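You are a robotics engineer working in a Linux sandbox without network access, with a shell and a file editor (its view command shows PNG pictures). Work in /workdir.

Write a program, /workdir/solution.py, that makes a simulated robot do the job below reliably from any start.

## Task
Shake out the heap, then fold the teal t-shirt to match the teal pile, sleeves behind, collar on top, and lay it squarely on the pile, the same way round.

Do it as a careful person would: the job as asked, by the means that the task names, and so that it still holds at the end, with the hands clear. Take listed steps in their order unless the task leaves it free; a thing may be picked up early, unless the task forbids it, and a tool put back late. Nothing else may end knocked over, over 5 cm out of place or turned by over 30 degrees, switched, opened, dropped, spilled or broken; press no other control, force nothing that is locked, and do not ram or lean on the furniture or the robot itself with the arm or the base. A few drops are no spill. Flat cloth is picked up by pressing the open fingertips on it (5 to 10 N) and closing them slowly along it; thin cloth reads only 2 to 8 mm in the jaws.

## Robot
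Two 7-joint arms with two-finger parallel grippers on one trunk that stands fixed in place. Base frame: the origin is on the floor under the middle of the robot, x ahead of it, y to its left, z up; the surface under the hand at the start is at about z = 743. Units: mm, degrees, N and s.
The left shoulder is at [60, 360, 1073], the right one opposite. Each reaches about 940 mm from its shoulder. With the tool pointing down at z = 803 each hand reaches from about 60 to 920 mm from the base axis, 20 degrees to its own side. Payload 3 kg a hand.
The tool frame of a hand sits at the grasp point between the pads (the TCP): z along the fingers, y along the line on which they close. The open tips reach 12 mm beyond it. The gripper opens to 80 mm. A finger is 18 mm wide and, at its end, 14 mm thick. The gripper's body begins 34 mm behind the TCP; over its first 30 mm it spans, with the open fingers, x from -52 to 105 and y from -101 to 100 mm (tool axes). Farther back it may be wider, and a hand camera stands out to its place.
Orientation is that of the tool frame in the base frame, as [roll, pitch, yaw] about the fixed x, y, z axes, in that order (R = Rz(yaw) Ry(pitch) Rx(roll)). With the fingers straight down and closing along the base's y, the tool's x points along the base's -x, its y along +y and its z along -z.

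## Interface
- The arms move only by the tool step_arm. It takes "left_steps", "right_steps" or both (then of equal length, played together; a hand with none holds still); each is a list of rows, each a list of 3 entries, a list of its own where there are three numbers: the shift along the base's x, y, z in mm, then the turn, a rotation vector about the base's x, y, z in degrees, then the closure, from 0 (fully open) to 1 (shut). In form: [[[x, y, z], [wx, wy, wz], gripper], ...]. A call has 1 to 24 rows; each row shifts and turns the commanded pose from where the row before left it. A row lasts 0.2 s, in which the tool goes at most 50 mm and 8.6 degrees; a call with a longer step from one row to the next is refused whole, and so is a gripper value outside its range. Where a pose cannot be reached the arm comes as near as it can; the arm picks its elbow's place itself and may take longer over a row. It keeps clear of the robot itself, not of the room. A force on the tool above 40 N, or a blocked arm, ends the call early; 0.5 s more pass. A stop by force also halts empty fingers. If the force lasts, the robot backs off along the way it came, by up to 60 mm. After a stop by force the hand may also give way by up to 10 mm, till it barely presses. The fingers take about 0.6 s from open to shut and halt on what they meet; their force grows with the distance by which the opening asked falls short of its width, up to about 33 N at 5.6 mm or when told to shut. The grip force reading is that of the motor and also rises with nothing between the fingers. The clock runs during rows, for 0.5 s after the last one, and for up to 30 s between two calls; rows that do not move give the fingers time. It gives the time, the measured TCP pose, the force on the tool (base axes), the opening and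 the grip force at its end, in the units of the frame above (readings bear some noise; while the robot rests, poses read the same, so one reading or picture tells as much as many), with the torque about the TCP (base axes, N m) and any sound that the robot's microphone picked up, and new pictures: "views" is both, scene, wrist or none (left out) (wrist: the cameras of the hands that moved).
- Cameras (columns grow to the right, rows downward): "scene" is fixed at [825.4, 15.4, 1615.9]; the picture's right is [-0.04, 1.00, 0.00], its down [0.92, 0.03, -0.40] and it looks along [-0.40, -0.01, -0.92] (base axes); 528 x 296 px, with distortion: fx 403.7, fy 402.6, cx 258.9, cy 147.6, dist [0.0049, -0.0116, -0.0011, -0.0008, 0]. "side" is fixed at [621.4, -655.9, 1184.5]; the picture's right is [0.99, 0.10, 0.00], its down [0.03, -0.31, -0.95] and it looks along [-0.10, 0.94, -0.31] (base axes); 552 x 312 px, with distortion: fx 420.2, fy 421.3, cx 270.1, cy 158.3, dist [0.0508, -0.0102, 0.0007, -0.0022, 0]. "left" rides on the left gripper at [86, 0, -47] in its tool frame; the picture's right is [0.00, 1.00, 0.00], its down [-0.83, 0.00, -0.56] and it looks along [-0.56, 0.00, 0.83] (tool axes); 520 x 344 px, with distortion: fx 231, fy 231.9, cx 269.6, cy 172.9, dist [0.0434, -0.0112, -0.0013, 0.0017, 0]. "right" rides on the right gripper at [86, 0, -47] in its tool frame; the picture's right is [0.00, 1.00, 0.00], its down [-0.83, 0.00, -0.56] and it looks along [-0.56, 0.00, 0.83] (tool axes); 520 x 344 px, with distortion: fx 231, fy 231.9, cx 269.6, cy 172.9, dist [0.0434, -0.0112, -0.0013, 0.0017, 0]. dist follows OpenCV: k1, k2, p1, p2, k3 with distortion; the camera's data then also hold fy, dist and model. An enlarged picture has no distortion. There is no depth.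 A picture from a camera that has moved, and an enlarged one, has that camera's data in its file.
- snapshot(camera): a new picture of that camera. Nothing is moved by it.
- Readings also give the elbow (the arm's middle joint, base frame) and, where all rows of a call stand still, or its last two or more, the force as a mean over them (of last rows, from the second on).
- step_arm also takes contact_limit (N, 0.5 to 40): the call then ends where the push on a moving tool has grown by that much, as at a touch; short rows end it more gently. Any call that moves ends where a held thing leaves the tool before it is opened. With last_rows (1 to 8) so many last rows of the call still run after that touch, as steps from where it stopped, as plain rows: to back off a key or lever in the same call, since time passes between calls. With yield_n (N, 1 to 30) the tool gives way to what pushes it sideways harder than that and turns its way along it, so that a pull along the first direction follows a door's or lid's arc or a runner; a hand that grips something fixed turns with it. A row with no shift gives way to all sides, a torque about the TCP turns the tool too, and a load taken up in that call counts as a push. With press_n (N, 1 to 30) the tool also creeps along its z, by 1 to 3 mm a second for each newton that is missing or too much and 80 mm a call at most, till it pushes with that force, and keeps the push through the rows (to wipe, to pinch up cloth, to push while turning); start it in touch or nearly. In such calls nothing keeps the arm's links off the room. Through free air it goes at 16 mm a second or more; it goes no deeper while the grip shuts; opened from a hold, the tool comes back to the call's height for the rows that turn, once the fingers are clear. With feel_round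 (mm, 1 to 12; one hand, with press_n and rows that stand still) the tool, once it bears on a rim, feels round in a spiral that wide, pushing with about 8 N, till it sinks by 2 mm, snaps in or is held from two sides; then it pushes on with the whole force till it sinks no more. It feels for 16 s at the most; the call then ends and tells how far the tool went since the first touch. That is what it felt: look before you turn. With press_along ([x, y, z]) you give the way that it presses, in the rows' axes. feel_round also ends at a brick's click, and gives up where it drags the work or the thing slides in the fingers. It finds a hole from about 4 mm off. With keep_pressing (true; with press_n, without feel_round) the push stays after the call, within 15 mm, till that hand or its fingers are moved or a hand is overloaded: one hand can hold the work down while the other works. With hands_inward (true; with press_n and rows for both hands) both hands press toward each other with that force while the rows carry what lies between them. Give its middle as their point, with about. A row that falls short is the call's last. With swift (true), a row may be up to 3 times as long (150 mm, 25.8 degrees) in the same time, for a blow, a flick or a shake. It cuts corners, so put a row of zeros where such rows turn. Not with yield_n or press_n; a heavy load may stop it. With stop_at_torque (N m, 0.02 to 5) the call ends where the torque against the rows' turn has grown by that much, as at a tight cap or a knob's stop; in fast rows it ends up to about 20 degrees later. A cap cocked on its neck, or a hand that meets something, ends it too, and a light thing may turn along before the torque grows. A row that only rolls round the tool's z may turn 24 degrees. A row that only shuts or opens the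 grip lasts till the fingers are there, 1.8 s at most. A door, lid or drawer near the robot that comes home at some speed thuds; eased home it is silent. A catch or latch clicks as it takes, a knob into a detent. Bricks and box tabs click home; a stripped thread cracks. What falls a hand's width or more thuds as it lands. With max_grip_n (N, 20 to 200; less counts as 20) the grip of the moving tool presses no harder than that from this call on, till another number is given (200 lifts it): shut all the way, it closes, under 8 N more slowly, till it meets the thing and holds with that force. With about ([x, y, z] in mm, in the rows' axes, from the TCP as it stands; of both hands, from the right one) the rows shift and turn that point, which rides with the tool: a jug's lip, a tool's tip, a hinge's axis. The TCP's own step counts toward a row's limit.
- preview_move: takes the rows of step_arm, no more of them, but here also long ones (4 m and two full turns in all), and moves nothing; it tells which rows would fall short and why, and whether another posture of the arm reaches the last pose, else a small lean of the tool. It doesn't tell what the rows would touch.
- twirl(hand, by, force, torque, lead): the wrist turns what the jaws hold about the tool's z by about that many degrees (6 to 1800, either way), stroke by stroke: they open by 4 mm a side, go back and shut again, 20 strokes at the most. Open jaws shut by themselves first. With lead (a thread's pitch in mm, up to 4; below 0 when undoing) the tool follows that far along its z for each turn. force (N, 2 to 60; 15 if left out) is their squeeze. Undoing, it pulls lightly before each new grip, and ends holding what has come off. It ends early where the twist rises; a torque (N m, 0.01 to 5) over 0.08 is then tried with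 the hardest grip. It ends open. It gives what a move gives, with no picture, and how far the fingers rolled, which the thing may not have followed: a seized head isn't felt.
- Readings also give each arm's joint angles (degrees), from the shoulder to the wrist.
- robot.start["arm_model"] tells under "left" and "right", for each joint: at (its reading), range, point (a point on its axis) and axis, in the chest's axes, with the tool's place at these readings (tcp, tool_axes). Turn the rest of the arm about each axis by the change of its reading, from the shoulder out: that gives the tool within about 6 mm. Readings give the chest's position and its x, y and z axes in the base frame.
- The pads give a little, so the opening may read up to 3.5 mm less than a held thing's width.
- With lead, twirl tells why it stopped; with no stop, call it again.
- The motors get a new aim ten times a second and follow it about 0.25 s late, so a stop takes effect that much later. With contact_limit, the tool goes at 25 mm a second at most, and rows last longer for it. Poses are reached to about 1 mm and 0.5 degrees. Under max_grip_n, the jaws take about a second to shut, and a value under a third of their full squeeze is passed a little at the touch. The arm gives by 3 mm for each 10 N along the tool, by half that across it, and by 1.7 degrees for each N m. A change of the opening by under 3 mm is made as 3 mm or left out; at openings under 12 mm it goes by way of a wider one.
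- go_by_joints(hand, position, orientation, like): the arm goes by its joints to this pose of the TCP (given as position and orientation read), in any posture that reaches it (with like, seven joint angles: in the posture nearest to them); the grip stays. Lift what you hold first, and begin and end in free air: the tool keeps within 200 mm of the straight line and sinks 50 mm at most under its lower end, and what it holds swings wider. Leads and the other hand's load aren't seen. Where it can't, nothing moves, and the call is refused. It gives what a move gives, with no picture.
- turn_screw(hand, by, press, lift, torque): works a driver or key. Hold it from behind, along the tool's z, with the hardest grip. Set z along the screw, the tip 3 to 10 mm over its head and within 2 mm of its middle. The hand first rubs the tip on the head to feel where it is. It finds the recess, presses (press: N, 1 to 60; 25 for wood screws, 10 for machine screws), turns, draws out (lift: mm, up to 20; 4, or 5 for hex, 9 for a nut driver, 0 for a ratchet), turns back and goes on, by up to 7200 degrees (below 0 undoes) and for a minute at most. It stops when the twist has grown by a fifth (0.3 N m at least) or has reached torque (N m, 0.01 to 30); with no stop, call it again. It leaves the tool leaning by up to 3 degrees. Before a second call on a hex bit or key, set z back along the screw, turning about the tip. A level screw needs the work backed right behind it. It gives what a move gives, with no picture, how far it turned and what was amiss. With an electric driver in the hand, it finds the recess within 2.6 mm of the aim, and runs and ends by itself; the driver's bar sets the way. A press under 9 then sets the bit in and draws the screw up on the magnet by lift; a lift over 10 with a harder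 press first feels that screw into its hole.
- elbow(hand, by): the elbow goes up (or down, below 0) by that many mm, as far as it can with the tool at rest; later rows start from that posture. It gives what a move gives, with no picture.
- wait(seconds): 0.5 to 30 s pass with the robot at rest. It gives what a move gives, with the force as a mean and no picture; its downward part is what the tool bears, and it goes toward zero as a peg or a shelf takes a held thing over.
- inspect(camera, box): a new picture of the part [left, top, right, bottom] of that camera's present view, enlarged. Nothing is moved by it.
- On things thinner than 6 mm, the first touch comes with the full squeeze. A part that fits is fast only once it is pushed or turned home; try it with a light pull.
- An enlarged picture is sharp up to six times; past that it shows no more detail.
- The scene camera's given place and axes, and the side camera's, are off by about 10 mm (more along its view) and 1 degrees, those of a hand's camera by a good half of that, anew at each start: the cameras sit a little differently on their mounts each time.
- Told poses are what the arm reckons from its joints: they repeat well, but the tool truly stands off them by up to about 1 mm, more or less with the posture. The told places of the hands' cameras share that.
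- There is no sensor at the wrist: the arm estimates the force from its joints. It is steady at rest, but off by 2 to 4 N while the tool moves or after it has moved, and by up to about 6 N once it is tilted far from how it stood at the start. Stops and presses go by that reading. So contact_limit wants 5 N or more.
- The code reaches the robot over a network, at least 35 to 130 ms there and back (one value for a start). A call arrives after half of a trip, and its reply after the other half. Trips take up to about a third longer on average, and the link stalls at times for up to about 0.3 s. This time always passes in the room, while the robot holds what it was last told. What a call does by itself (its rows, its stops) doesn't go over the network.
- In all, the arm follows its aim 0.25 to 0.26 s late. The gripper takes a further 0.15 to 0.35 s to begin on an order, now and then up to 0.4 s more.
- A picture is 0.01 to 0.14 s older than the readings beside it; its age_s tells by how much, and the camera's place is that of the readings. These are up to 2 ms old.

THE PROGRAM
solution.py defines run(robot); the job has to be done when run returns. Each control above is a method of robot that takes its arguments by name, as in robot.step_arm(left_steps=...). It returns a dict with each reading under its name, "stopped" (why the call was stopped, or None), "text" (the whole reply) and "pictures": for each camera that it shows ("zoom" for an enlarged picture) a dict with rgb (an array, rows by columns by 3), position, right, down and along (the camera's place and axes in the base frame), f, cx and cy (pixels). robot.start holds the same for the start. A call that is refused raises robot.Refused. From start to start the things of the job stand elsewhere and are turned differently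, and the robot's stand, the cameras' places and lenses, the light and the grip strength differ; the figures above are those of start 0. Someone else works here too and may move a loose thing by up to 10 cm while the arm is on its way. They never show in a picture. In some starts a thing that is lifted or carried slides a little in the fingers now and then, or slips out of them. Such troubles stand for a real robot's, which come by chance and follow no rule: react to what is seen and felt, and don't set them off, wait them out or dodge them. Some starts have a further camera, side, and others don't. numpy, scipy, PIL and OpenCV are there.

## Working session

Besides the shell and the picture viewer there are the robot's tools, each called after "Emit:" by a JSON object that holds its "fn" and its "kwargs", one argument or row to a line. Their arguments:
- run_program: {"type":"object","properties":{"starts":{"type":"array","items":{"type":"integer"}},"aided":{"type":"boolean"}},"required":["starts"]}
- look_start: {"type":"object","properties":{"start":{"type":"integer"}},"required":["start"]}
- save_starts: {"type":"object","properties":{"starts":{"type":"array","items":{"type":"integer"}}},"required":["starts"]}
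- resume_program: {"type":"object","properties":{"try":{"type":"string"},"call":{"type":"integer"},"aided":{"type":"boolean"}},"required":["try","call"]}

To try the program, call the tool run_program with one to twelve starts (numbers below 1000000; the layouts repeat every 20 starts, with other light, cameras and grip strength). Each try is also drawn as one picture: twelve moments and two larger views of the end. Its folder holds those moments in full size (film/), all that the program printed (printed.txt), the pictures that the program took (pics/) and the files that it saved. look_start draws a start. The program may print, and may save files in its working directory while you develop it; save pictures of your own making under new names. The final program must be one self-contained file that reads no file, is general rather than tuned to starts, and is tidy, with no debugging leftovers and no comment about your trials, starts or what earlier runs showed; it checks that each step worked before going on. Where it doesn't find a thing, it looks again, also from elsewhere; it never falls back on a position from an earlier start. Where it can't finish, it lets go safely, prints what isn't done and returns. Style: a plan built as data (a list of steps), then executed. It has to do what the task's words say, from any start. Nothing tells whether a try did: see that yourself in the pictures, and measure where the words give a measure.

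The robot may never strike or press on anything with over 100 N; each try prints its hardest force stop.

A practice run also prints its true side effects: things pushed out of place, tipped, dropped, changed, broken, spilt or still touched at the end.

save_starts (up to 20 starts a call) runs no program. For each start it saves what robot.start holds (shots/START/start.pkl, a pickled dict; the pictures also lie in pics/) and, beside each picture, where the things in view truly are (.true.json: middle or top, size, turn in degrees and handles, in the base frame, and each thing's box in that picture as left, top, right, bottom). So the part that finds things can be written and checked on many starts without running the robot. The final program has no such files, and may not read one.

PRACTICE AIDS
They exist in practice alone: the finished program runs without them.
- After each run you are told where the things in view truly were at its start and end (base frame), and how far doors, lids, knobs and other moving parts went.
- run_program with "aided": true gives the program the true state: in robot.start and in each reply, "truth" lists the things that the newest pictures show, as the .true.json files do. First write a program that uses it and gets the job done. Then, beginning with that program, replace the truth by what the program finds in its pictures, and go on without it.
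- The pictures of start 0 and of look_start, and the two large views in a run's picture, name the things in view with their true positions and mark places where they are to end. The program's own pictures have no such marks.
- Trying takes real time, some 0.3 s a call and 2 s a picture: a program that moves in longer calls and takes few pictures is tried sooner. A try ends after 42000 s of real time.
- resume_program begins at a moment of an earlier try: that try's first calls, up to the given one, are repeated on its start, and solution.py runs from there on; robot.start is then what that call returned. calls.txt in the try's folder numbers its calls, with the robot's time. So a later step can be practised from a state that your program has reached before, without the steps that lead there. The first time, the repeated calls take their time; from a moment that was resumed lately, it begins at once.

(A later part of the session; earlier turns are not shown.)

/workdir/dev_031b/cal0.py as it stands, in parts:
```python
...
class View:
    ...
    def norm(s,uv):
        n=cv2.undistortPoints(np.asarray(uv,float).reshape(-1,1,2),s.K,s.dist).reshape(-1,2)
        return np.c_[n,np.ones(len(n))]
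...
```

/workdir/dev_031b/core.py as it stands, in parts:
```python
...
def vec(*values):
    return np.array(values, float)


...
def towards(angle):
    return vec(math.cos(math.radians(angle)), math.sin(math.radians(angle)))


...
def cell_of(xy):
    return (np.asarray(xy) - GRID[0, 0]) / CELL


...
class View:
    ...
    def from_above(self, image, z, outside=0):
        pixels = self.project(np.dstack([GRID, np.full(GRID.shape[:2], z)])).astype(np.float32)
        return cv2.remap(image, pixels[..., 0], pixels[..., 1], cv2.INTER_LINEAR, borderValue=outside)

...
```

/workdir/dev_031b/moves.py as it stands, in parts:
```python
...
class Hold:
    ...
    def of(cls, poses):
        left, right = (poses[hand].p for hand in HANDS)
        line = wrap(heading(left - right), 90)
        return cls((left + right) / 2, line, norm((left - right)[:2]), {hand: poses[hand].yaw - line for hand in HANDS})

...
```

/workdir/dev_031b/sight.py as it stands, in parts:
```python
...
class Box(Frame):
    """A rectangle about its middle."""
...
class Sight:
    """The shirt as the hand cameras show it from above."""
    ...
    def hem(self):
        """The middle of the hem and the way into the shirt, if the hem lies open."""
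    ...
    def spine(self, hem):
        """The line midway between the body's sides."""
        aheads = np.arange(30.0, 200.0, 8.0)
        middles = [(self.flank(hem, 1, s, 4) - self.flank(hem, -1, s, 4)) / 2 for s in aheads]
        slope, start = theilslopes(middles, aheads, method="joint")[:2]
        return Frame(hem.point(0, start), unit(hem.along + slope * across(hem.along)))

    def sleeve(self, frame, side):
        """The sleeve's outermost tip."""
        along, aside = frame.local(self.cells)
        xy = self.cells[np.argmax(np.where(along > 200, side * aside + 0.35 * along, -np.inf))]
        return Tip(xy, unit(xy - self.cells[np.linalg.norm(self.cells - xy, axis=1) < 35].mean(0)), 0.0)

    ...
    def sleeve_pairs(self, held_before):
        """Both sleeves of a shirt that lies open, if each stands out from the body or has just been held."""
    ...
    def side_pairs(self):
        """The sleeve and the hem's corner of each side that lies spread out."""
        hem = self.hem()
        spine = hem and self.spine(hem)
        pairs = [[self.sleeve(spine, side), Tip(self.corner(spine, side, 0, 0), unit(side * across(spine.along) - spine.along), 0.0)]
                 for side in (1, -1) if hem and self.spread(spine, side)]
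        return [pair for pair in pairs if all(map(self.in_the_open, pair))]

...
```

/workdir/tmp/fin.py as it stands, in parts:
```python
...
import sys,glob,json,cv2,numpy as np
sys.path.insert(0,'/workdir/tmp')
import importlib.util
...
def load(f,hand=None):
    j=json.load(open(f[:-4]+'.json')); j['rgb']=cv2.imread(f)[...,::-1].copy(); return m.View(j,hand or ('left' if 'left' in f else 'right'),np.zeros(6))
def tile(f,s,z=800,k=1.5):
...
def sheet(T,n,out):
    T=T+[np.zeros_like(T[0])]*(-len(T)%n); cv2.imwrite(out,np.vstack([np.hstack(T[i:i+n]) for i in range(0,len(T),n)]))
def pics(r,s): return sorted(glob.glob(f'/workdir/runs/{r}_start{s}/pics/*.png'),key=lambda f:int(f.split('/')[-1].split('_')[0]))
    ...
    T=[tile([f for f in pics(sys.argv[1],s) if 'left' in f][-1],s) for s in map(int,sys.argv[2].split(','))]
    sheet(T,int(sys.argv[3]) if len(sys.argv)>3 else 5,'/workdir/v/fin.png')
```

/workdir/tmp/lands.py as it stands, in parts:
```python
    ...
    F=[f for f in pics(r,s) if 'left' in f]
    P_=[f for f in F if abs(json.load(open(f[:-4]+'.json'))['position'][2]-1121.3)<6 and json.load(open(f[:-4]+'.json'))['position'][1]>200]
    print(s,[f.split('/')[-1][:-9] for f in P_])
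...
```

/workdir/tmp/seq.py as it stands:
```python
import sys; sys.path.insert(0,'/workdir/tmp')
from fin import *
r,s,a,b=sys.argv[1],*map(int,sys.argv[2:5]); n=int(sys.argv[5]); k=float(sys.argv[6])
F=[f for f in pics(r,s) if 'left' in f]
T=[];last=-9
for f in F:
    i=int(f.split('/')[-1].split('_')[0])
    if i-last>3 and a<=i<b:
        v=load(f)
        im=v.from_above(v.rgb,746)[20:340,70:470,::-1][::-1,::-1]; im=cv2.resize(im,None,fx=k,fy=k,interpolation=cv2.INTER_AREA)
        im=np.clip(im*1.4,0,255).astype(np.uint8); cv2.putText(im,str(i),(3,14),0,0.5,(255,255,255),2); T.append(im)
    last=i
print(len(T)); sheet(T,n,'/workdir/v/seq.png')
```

```bash
cd /workdir && for d in runs/030_start* runs/031_start*; do echo "${d#runs/}: $(grep -h FAULTS $d/log.txt | python3 -c "
import sys
for l in sys.stdin:
    f=eval(l[7:]); k=max(f,key=f.get); print(k,f[k],end=' | ')")"; done; grep -h -B1 -A12 "blocked" runs/031_start118/log.txt | grep -v "^      T" | cut -c1-260 | head -30
```

```text
030_start80: wrinkled 0.87 | 
030_start82: wrinkled 1.51 | 
030_start85: 
030_start86: wrinkled 1.3 | sticks out 0.9 | 
030_start89: wrinkled 0.79 | 
030_start92: creased 0.55 | 
030_start93: off the middle 2.17 | 
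030_start94: sticks out 0.77 | 
030_start95: wrinkled 1.16 | wrinkled 1.1 | 
030_start97: sticks out 0.71 | 
030_start98: sticks out 1.11 | 
030_start99: wrinkled 0.72 | 
031_start101: sticks out 0.85 | 
031_start102: sticks out 0.71 | 
031_start103: collar out of place 1.0 | 
031_start104: sticks out 0.67 | 
031_start105: off the middle 0.81 | 
031_start107: too wide 0.85 | 
031_start108: wrinkled 0.88 | 
031_start110: sticks out 0.64 | 
031_start111: off the middle 0.61 | 
031_start113: sticks out 1.21 | wrinkled 1.05 | 
031_start116: off the middle 0.68 | 
031_start118: 
[414 10137s  735.5] attempt/lay_on_pile n9 c0.0 swift max_grip_n | l [631, 59, 916.7] F[-3.2, -4.3, 2.8] o5.7/21 E[311, 431, 1270] | r [507, 55, 918.2] F[-0.4, 2.9, 0.0] o8.4/8 E[226, -286, 1344] stopped in row 7 (left hand): the arm was blocked; the commanded
      J [[-31, 44, 59, 113, -9, 35, -154], [10, 21, 32, 124, 2, 24, 33]]
TROUBLE stopped in row 7 (left hand): the arm was blocked; the commanded pose is now the measured one
[415 10168s  737.0] set_down/set_down n9 c0.6 swift | l [631, 59, 920.7] F[-2.2, -0.8, 3.3] o5.7/21 E[309, 431, 1272] | r [505, 54, 921.8] F[-0.9, 3.6, -7.7] o8.4/8 E[224, -287, 1346] stopped in row 2 (left hand): the arm was blocked; the commanded pose is now
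      J [[-32, 44, 59, 113, -9, 35, -153], [10, 20, 32, 124, 2, 26, 33]]
[416 10197s  738.8] set_down/let_go n3 c0.0 max_grip_n | l [630, 59, 920.0] F[1.2, -2.2, 3.0] o31.5/0 E[309, 431, 1272] | r [504, 54, 920.8] F[-0.3, 1.4, 0.1] o32.3/0 E[224, -287, 1346] stopped in row 3 (left hand): the arm was blocked; the commanded pose is n
      J [[-32, 44, 59, 113, -9, 35, -153], [10, 20, 32, 124, 3, 25, 33]]
[417 10217s  741.8] look/views_from n10 c0.2 swift | l [571, 60, 1170.2] F[1.4, -0.5, 3.6] o79.4/0 E[266, 300, 1319] | r [571, -241, 1167.1] F[-1.1, 1.7, -0.6] o80.2/0 E[212, -351, 1362] 
      J [[6, 28, 29, 67, 3, 112, 35], [-8, 14, 22, 85, 2, 110, 15]]
[418 10220s  743.6] views_from/untwist n0 c0.0 hand like | l [571, 61, 1170.2] F[2.0, -0.4, 2.4] o79.4/0 E[251, 269, 1322] | r [571, -241, 1167.1] F[-0.7, 0.6, -0.5] o80.2/0 E[213, -350, 1362] 
      J [[26, 26, 0, 66, 13, 113, 28], [-8, 14, 22, 85, 2, 110, 15]]
[419 10222s  745.1] views_from/untwist n0 c0.0 hand like | l [571, 61, 1170.2] F[2.3, -1.3, 1.9] o79.4/0 E[251, 269, 1322] | r [571, -241, 1167.0] F[-1.1, 0.7, -0.7] o80.2/0 E[210, -336, 1362] 
      J [[26, 26, 0, 66, 13, 113, 28], [7, 13, 5, 85, 4, 110, 12]]
[422 10227s  746.4] look/views_from n2 c0.0 swift | l [700, 60, 1121.0] F[-0.1, -2.2, 2.7] o79.4/0 E[297, 251, 1269] | r [700, -240, 1119.0] F[-1.3, 3.1, -0.7] o80.2/0 E[291, -320, 1300] 
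```

```bash
cd /workdir && cat > tmp/bund.py <<'E'
import sys; sys.path.insert(0,'/workdir/tmp')
from fin import *
r=sys.argv[1]; T=[]
for s in map(int,sys.argv[2].split(',')):
    F=[f for f in pics(r,s) if 'left' in f]; num=lambda f:int(f.split('/')[-1].split('_')[0])
    pos=lambda f:json.load(open(f[:-4]+'.json'))['position']
    P_=[f for f in F if abs(pos(f)[2]-1121.3)<6 and pos(f)[1]>200 and num(f)>20]
    for f in P_[0::2]:
        i=F.index(f); row=[]
        for g in (F[i-4],F[i-2]):
            v=load(g); im=v.from_above(v.rgb,752)[60:250,110:400,::-1][::-1,::-1]
            im=np.clip(im*1.3,0,255).astype(np.uint8).copy(); cv2.putText(im,'%d %d'%(s,num(g)),(3,14),0,0.5,(255,255,255),2); row.append(im)
        row.append(cv2.resize(tile(F[i+1],s),(166,190),interpolation=cv2.INTER_AREA)); T.append(np.hstack(row))
sheet(T,2,'/workdir/v/fin.png')
E
python3 tmp/bund.py 034 128,129,130,131,132,135,136,137,138,139
```

```text
(no output)
```

View /workdir/v/fin.png

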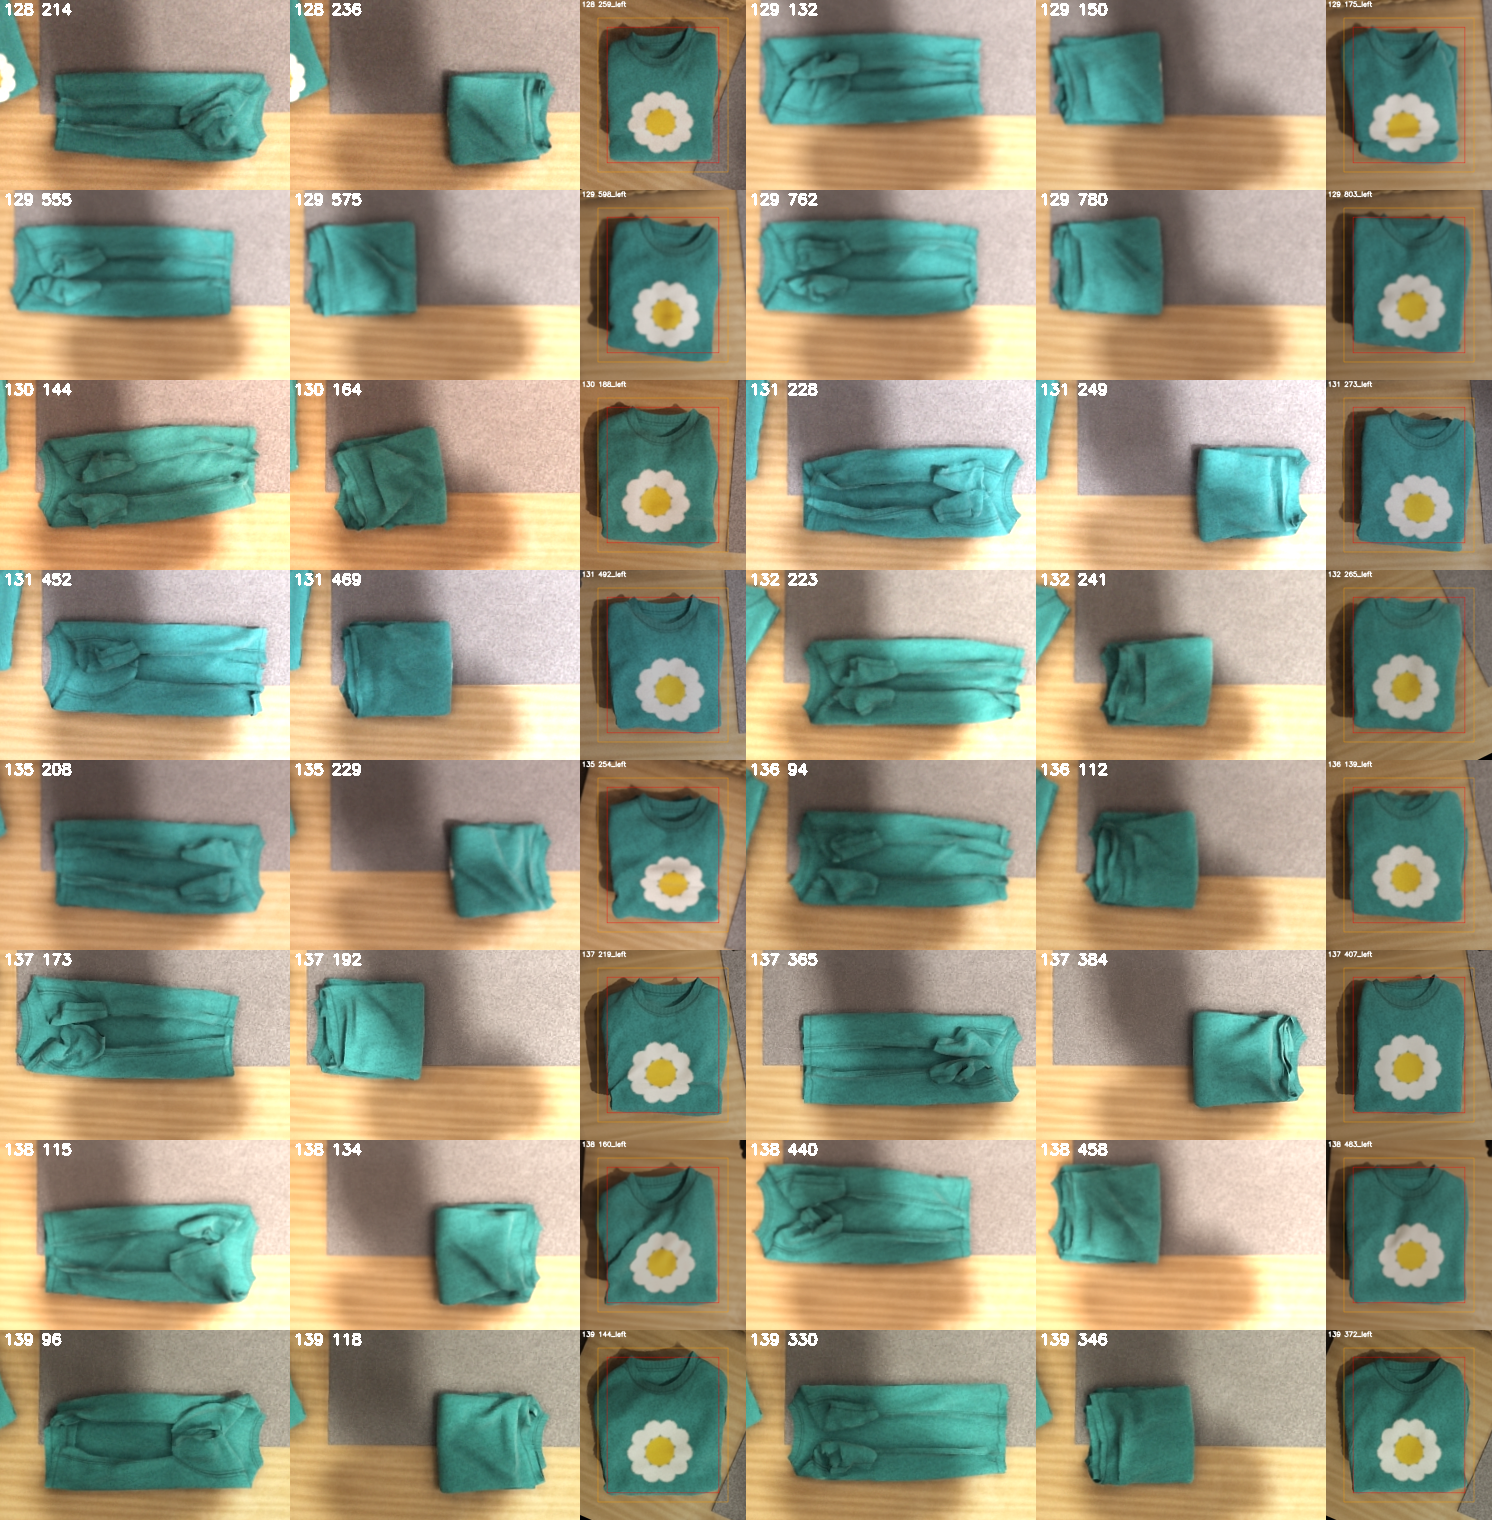

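```bash
cd /workdir && cat tmp/e2.py; cat tmp/mm2.py; python3 - <<'E'
import glob,re
for d in sorted(glob.glob('runs/02[6-9]_start*')+glob.glob('runs/03[01]_start*')):
    s=int(d.split('start')[1])
    if s%20 not in (14,15,18,19,13): continue
    try: L=open(d+'/log.txt').read().split('\n')
    except: continue
    for i,l in enumerate(L):
        if l.startswith('VAR'):
            seg=[]
            for k in L[i+1:]:
                if k.startswith('STEP'): break
                seg.append(k)
            tr=[k for k in seg if k.startswith('trouble')]
            E=[(int(re.findall(r'E\[(-?\d+), (-?\d+)',k)[0][1]),seg[j+1].strip()[3:].split(']')[0]) for j,k in enumerate(seg) if k.startswith('[') and 'lay_on_pile n' in k]
            print(d[5:],s%20,tr[0][8:] if tr else '', '\n      ',E[:3],'BLOCK' if any('blocked' in k for k in seg) else '')
E
```

```text
import glob,re,sys
for d in sorted(sum((glob.glob(f'/workdir/runs/{r}_start*') for r in sys.argv[1].split(',')),[])):
    L=open(d+'/log.txt').read().split('\n'); wall=float(re.search(r'wall=([\d.]+)',' '.join(l for l in L if 'wall=' in l)).group(1))
    for i,l in enumerate(L):
        if l.startswith('VAR'):
            tr=next(x for x in L[i:] if x.startswith('trouble')); k=next((j for j in range(i,len(L)) if 'attempt/lay_on_pile' in L[j]),None)
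            if k is None: continue
            E=[]
            for j in range(k-6,min(k+30,len(L))):
                if L[j].startswith('STEP'): break
                m=re.search(r'E\[(-?\d+), (-?\d+), (\d+)\]',L[j])
                if m and L[j].startswith('[') : E.append(int(m.group(2)))
            if '-90' in tr[:60] or '-8' in tr[20:34] or '-9' in tr[20:34] or len(sys.argv)>2: print(d[14:].replace('start',''),int(wall),re.sub(r'\.0\b|, ',lambda m:'' if m.group()=='.0' else ',',re.sub(r'(\.\d)\d+',r'\1',tr[8:])),E[:12])
import sys,os,re; sys.argv=[sys.argv[0]]+sys.argv[1:]
src=open('/workdir/tmp/m2.py').read()
src=src.replace("sym=lambda","""_cp=G['_choose']
def _ch(options,route,room):
    r=_cp(options,route,room)
    if r[1]:
        st,_,t0=leant({**PARKED,**r[1]},room,choices=[np.zeros((1,2))]*2)
        way=route(r[1],r[2]); path,w=cleared(rows_through(st,way,60,20),room)
        loc=lambda p:np.round(room.pile.local(p.p[:2])).astype(int).tolist()
        lean=lambda p:np.round([np.dot(p.lean,room.pile.along),np.dot(p.lean,across(room.pile.along))]).astype(int).tolist()
        far=max(path,key=lambda q:room.pile.local(q['right'].p[:2])[0]-abs(q['right'].p[2]-980)*0.1)
        full=cleared(rows_through(st,way,25,8),room)[0]; mins=[]
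        for h,sw in (('right',0),('right',-30),('left',0)):
            p=st[h]; bearing=heading(p.p-shoulder(h)); goal=np.vstack([p.p,p.p+100*p.matrix().T])-(0,0,1073.1)
            q=least_squares(lambda q:np.r_[(tool_points(IK['M'][h],q)-goal).ravel(),q[2]-sw],[-SIDE[h]*bearing,30,sw,130,-30,30,SIDE[h]*(p.yaw-bearing)+30]).x
            Q=IK['follow'](h,q,[(w[h].p,w[h].matrix()) for w in full]); mins.append('J2min %d J1 %d..%d J6 %d'%(Q[:,1].min(),Q[:,0].min(),Q[:,0].max(),q[5]))
        if 'j' in sys.argv[2]: INFO.append('t %.0f %.0f %s %s'%(t0,w,[np.round(p.lean).astype(int).tolist() for p in r[1].values()],' | '.join(mins))); raise Trouble('x')
        INFO.append('pinch %.0f path %.0f yaw %s lean %s | far %s %s | end %s %s'%(t0,w,[round(p.yaw) for p in r[1].values()],[np.round(p.lean).astype(int).tolist() for p in r[1].values()],[lean(p) for p in far.values()],[loc(p) for p in far.values()],[lean(p) for p in path[-1].values()],[loc(p) for p in path[-1].values()]))
    raise Trouble('x')
INFO=[]; IK={'__name__':'x'}; exec(open('/workdir/tmp/ik.py').read(),IK)
G['_choose']=_ch
sym=lambda""",1)
src=src[:src.index("    import re")]+"    print(s,sg,INFO[-1].replace(', ',','))\n"
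exec(src)
029_start73 13 0.0 [([414.0, -78.0], 95), ([565.0, -64.0], 95)] [(5, [-18.0, -2.0]), (185, [26.0, 2.0])] 
       [(253, '[58, 11, -16, 117, 8, 36, 14'), (252, '[34, 24, -6, 92, 16, 63, -88')] 
029_start74 14 0.6 [([560.0, -89.0], -90), ([427.0, -83.0], -90)] [(-180, [-3.0, -0.0]), (0, [-27.0, 0.0])] 
       [(296, '[4, 34, 37, 86, -15, 60, -139'), (261, '[16, 31, 26, 82, -23, 72, -66')] 
029_start78 18 0.1 [([431.0, -73.0], 90), ([563.0, -73.0], 90)] [(0, [-20.0, 0.0]), (180, [26.0, -0.0])] 
       [(274, '[14, 22, 33, 111, 18, 43, 31'), (275, '[12, 28, 30, 88, -22, 76, -38')] 
029_start79 19 3.5 [([558.0, -86.0], -95), ([416.0, -74.0], -95)] [(-185, [7.0, -1.0]), (-5, [-26.0, 2.0])] 
       [] 
029_start79 19 1.3 [([557.0, -86.0], -95), ([417.0, -75.0], -95)] [(-185, [6.0, -0.0]), (-5, [-26.0, 2.0])] 
       [(255, '[26, 30, 3, 85, 19, 66, -144'), (237, '[50, 19, -16, 99, 6, 63, -33')] 
030_start93 13 0.0 [([598.0, -52.0], -94), ([445.0, -55.0], -94)] [(-184, [20.0, -1.0]), (-4, [-20.0, 1.0])] 
       [(299, '[24, 18, -7, 102, 16, 62, -101'), (354, '[10, 16, -17, 101, 17, 68, -124'), (355, '[10, 16, -17, 102, 17, 68, -124')] 
030_start94 14 1.3 [([594.0, -59.0], -91), ([469.0, -57.0], -91)] [(-181, [3.0, -0.0]), (-1, [-27.0, 0.0])] 
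       [(341, '[-10, 24, 38, 99, -23, 64, -75'), (349, '[6, 16, -5, 103, -5, 59, -108'), (349, '[6, 17, -5, 103, -5, 59, -108')] 
030_start95 15 10.5 [([604.0, -35.0], -88), ([464.0, -39.0], -88)] [(-178, [6.0, 0.0]), (2, [-26.0, -1.0])] 
       [(288, '[20, 25, 2, 93, 13, 67, -159'), (298, '[32, 12, -11, 111, 2, 58, -55'), (347, '[16, 12, -19, 109, 3, 68, -79')] 
030_start95 15 10.3 [([427.0, -82.0], 90), ([567.0, -82.0], 90)] [(0, [-13.0, 0.0]), (180, [27.0, -0.0])] 
       [(263, '[22, 20, 24, 105, 5, 46, 31'), (276, '[14, 27, 25, 90, -13, 67, -33'), (354, '[9, 12, -12, 108, 1, 69, -77')] 
030_start98 18 0.2 [([438.0, -74.0], 87), ([569.0, -80.0], 87)] [(-3, [-14.0, 1.0]), (177, [26.0, -1.0])] 
       [(266, '[18, 22, 28, 109, 20, 44, 27'), (258, '[17, 33, 25, 78, -21, 80, -40'), (353, '[9, 12, -11, 107, -9, 70, -83')] 
030_start99 19 0.1 [([418.0, -69.0], 88), ([559.0, -75.0], 88)] [(-2, [-14.0, 1.0]), (178, [26.0, -1.0])] 
       [(297, '[5, 25, 34, 95, -16, 64, -23'), (352, '[12, 9, -14, 111, -6, 67, -65'), (351, '[12, 10, -13, 110, -6, 68, -65')] 
031_start113 13 0.0 [([601.0, -27.0], -90), ([449.0, -29.0], -90)] [(-180, [18.0, -0.0]), (0, [-20.0, 0.0])] 
       [(284, '[21, 28, -3, 87, 19, 76, -164'), (298, '[27, 18, -13, 102, 18, 63, -105'), (347, '[14, 19, -21, 100, 19, 69, -125')] 
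031_start113 13 1.1 [([611.0, -35.0], -93), ([459.0, -27.0], -93)] [(-3, [18.0, -1.0]), (-3, [-24.0, 1.0])] 
       [(286, '[20, 26, 0, 91, 16, 66, 14'), (306, '[22, 19, -9, 103, 26, 61, 69'), (360, '[7, 20, -16, 99, 25, 71, 51')] 
031_start118 18 1.4 [([627.0, 0.0], -87), ([498.0, -7.0], -87)] [(-177, [10.0, 1.0]), (3, [-26.0, -2.0])] 
       [(431, '[-31, 44, 59, 113, -9, 35, -154')] BLOCK
```

```bash
cd /workdir && for s in 129 138 131 128 132 137 139; do python3 tmp/seq.py 034 $s 20 9999 13 0.38 >/dev/null; cp v/seq.png v/seq$s.png; done; python3 -c "
import cv2,numpy as np
cv2.imwrite('v/seq.png',np.vstack([np.pad(cv2.imread(f'v/seq{s}.png'),((0,8),(0,0),(0,0)),constant_values=255) for s in (129,138,131,128,132,137,139)]))"
```

```text
(no output)
```

View /workdir/v/seq.png

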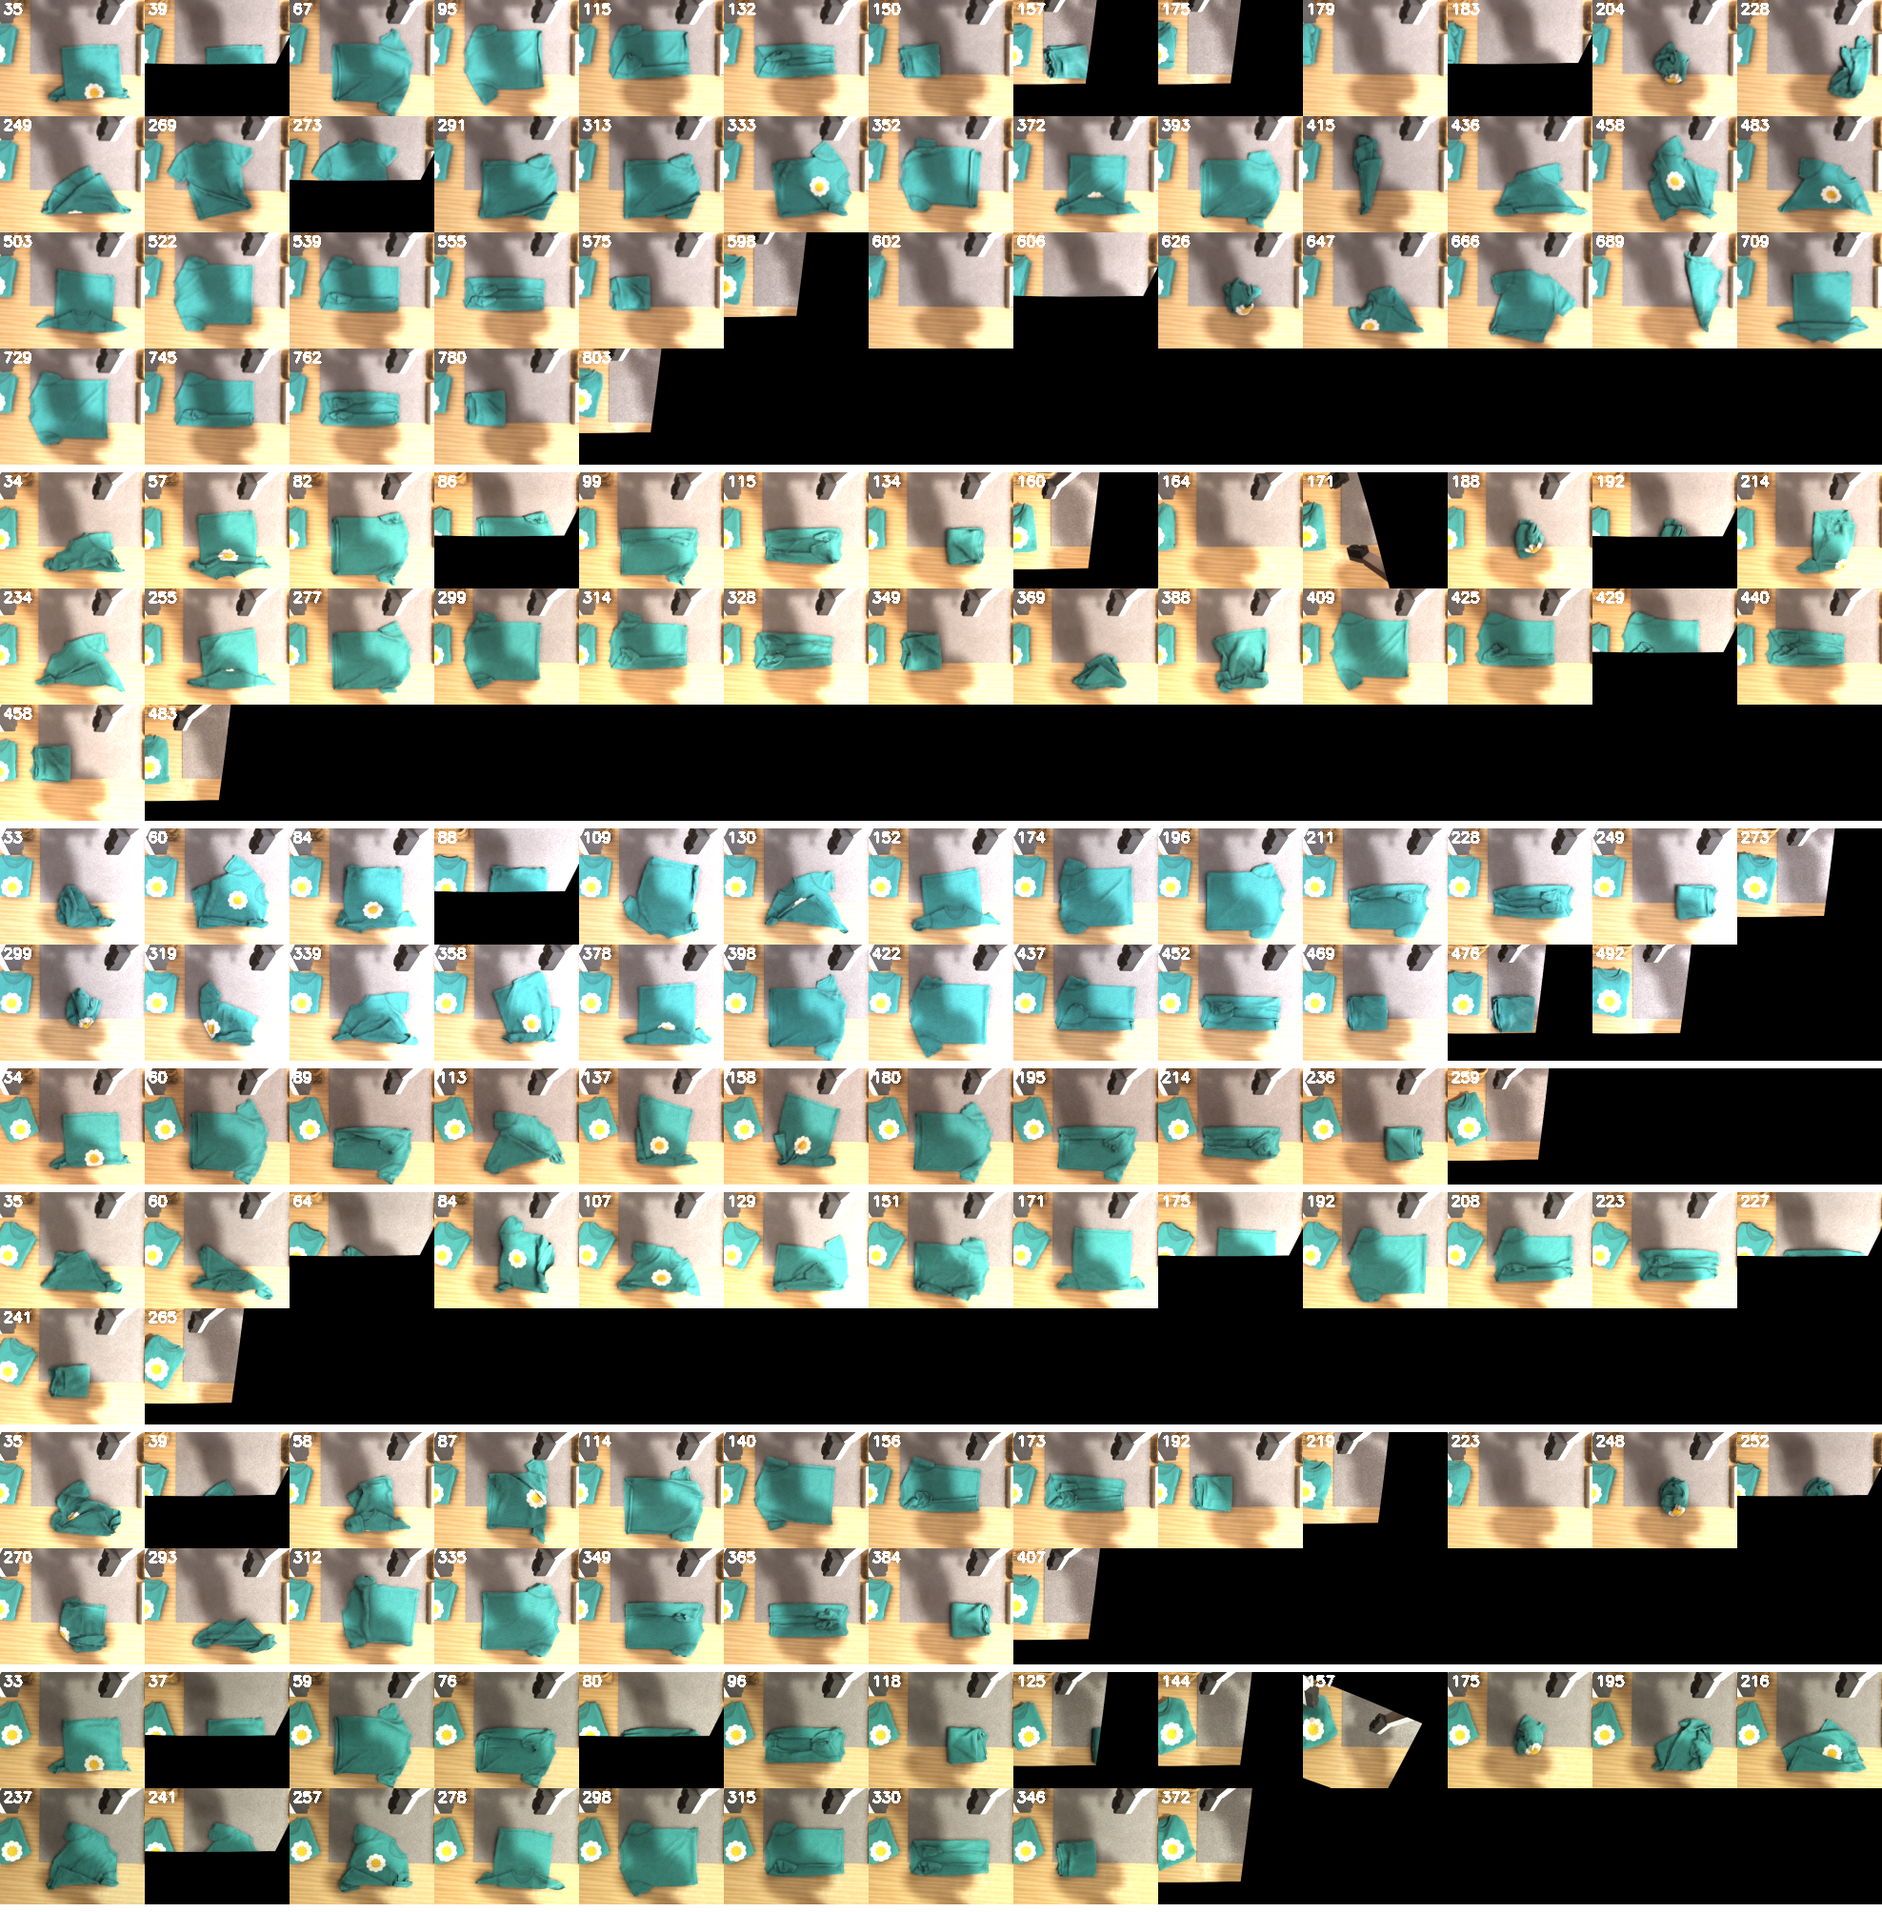

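```bash
cd /workdir && python3 - <<'E'
import glob,re
out=[]
for d in sorted(glob.glob('runs/029_start*')+glob.glob('runs/03[01]_start*')):
    n=0;seq=''
    for l in open(d+'/log.txt'):
        if l.startswith('STEP'):
            _,k,ok,_=l.split()
            if k in('op','flat'):
                n+=1; seq+='s' if k=='op' else 'L'
                if k=='flat' and ok=='True': out.append((n,seq)); n=0; seq=''
    if n: out.append((n,seq+'?'))
print(sorted(out))
E
cat > tmp/st.py <<'E'
import sys; sys.path.insert(0,'/workdir/tmp')
from fin import *
F=pics('034',135); num=lambda f:int(f.split('/')[-1].split('_')[0])
pile=m.Box(m.vec(645,332),m.towards(15),219,184); T=[]
for n in (445,526,610,712,754,835,913,991,1090,1223,1303,1382,1461,1540,1617,1694):
    V=[load(f) for f in F if n<=num(f)<n+6]; s=m.Sight.of(V,pile); hem=s.hem()
    im=V[0].from_above(V[0].rgb,746)[...,::-1].copy(); im=np.clip(im*1.3,0,255).astype(np.uint8)
    tag='%d'%n
    if hem:
        sp=s.spine(hem); tips=[s.sleeve(sp,k) for k in (1,-1)]
        tag+=' sl%d sd%d d%d'%(len(s.sleeve_pairs([])),len(s.side_pairs()),m.norm(tips[0].xy-tips[1].xy))
        for t in tips:
            c=m.cell_of(t.xy-22*t.out); cv2.circle(im,(int(c[1]),int(c[0])),4,(0,0,255),-1)
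    im=cv2.resize(im[30:270,110:400][::-1,::-1],None,fx=1.4,fy=1.4); cv2.putText(im,tag,(3,14),0,0.5,(0,0,0),2); T.append(im)
sheet(T,4,'/workdir/v/fin.png')
E
python3 tmp/st.py
```

```text
[(1, 's?'), (1, 's?'), (2, 'sL'), (2, 'sL'), (2, 'sL'), (2, 'sL'), (2, 'sL'), (2, 'sL'), (2, 'sL'), (2, 'sL'), (2, 'sL'), (2, 'sL'), (2, 'sL'), (2, 'ss?'), (3, 'sLL'), (3, 'sLL'), (3, 'ssL'), (3, 'ssL'), (3, 'ssL'), (3, 'ssL'), (3, 'ssL'), (3, 'sss?'), (4, 'sLLL'), (4, 'sLsL'), (4, 'ssLL'), (4, 'ssLL'), (4, 'sssL'), (4, 'sssL'), (4, 'sssL'), (4, 'sssL'), (5, 'sLLsL'), (5, 'ssLLL'), (5, 'ssLsL'), (5, 'sssLL'), (6, 'sLLLsL'), (6, 'ssLLLs?'), (6, 'ssLsLL?'), (6, 'sssssL'), (6, 'sssssL'), (6, 'sssssL'), (6, 'sssssL'), (7, 'ssLsssL'), (7, 'ssLsssL'), (7, 'sssLssL'), (7, 'ssssLLL'), (7, 'ssssssL'), (8, 'ssLLLssL?'), (8, 'sssssssL'), (10, 'sssLsssssL')]
```

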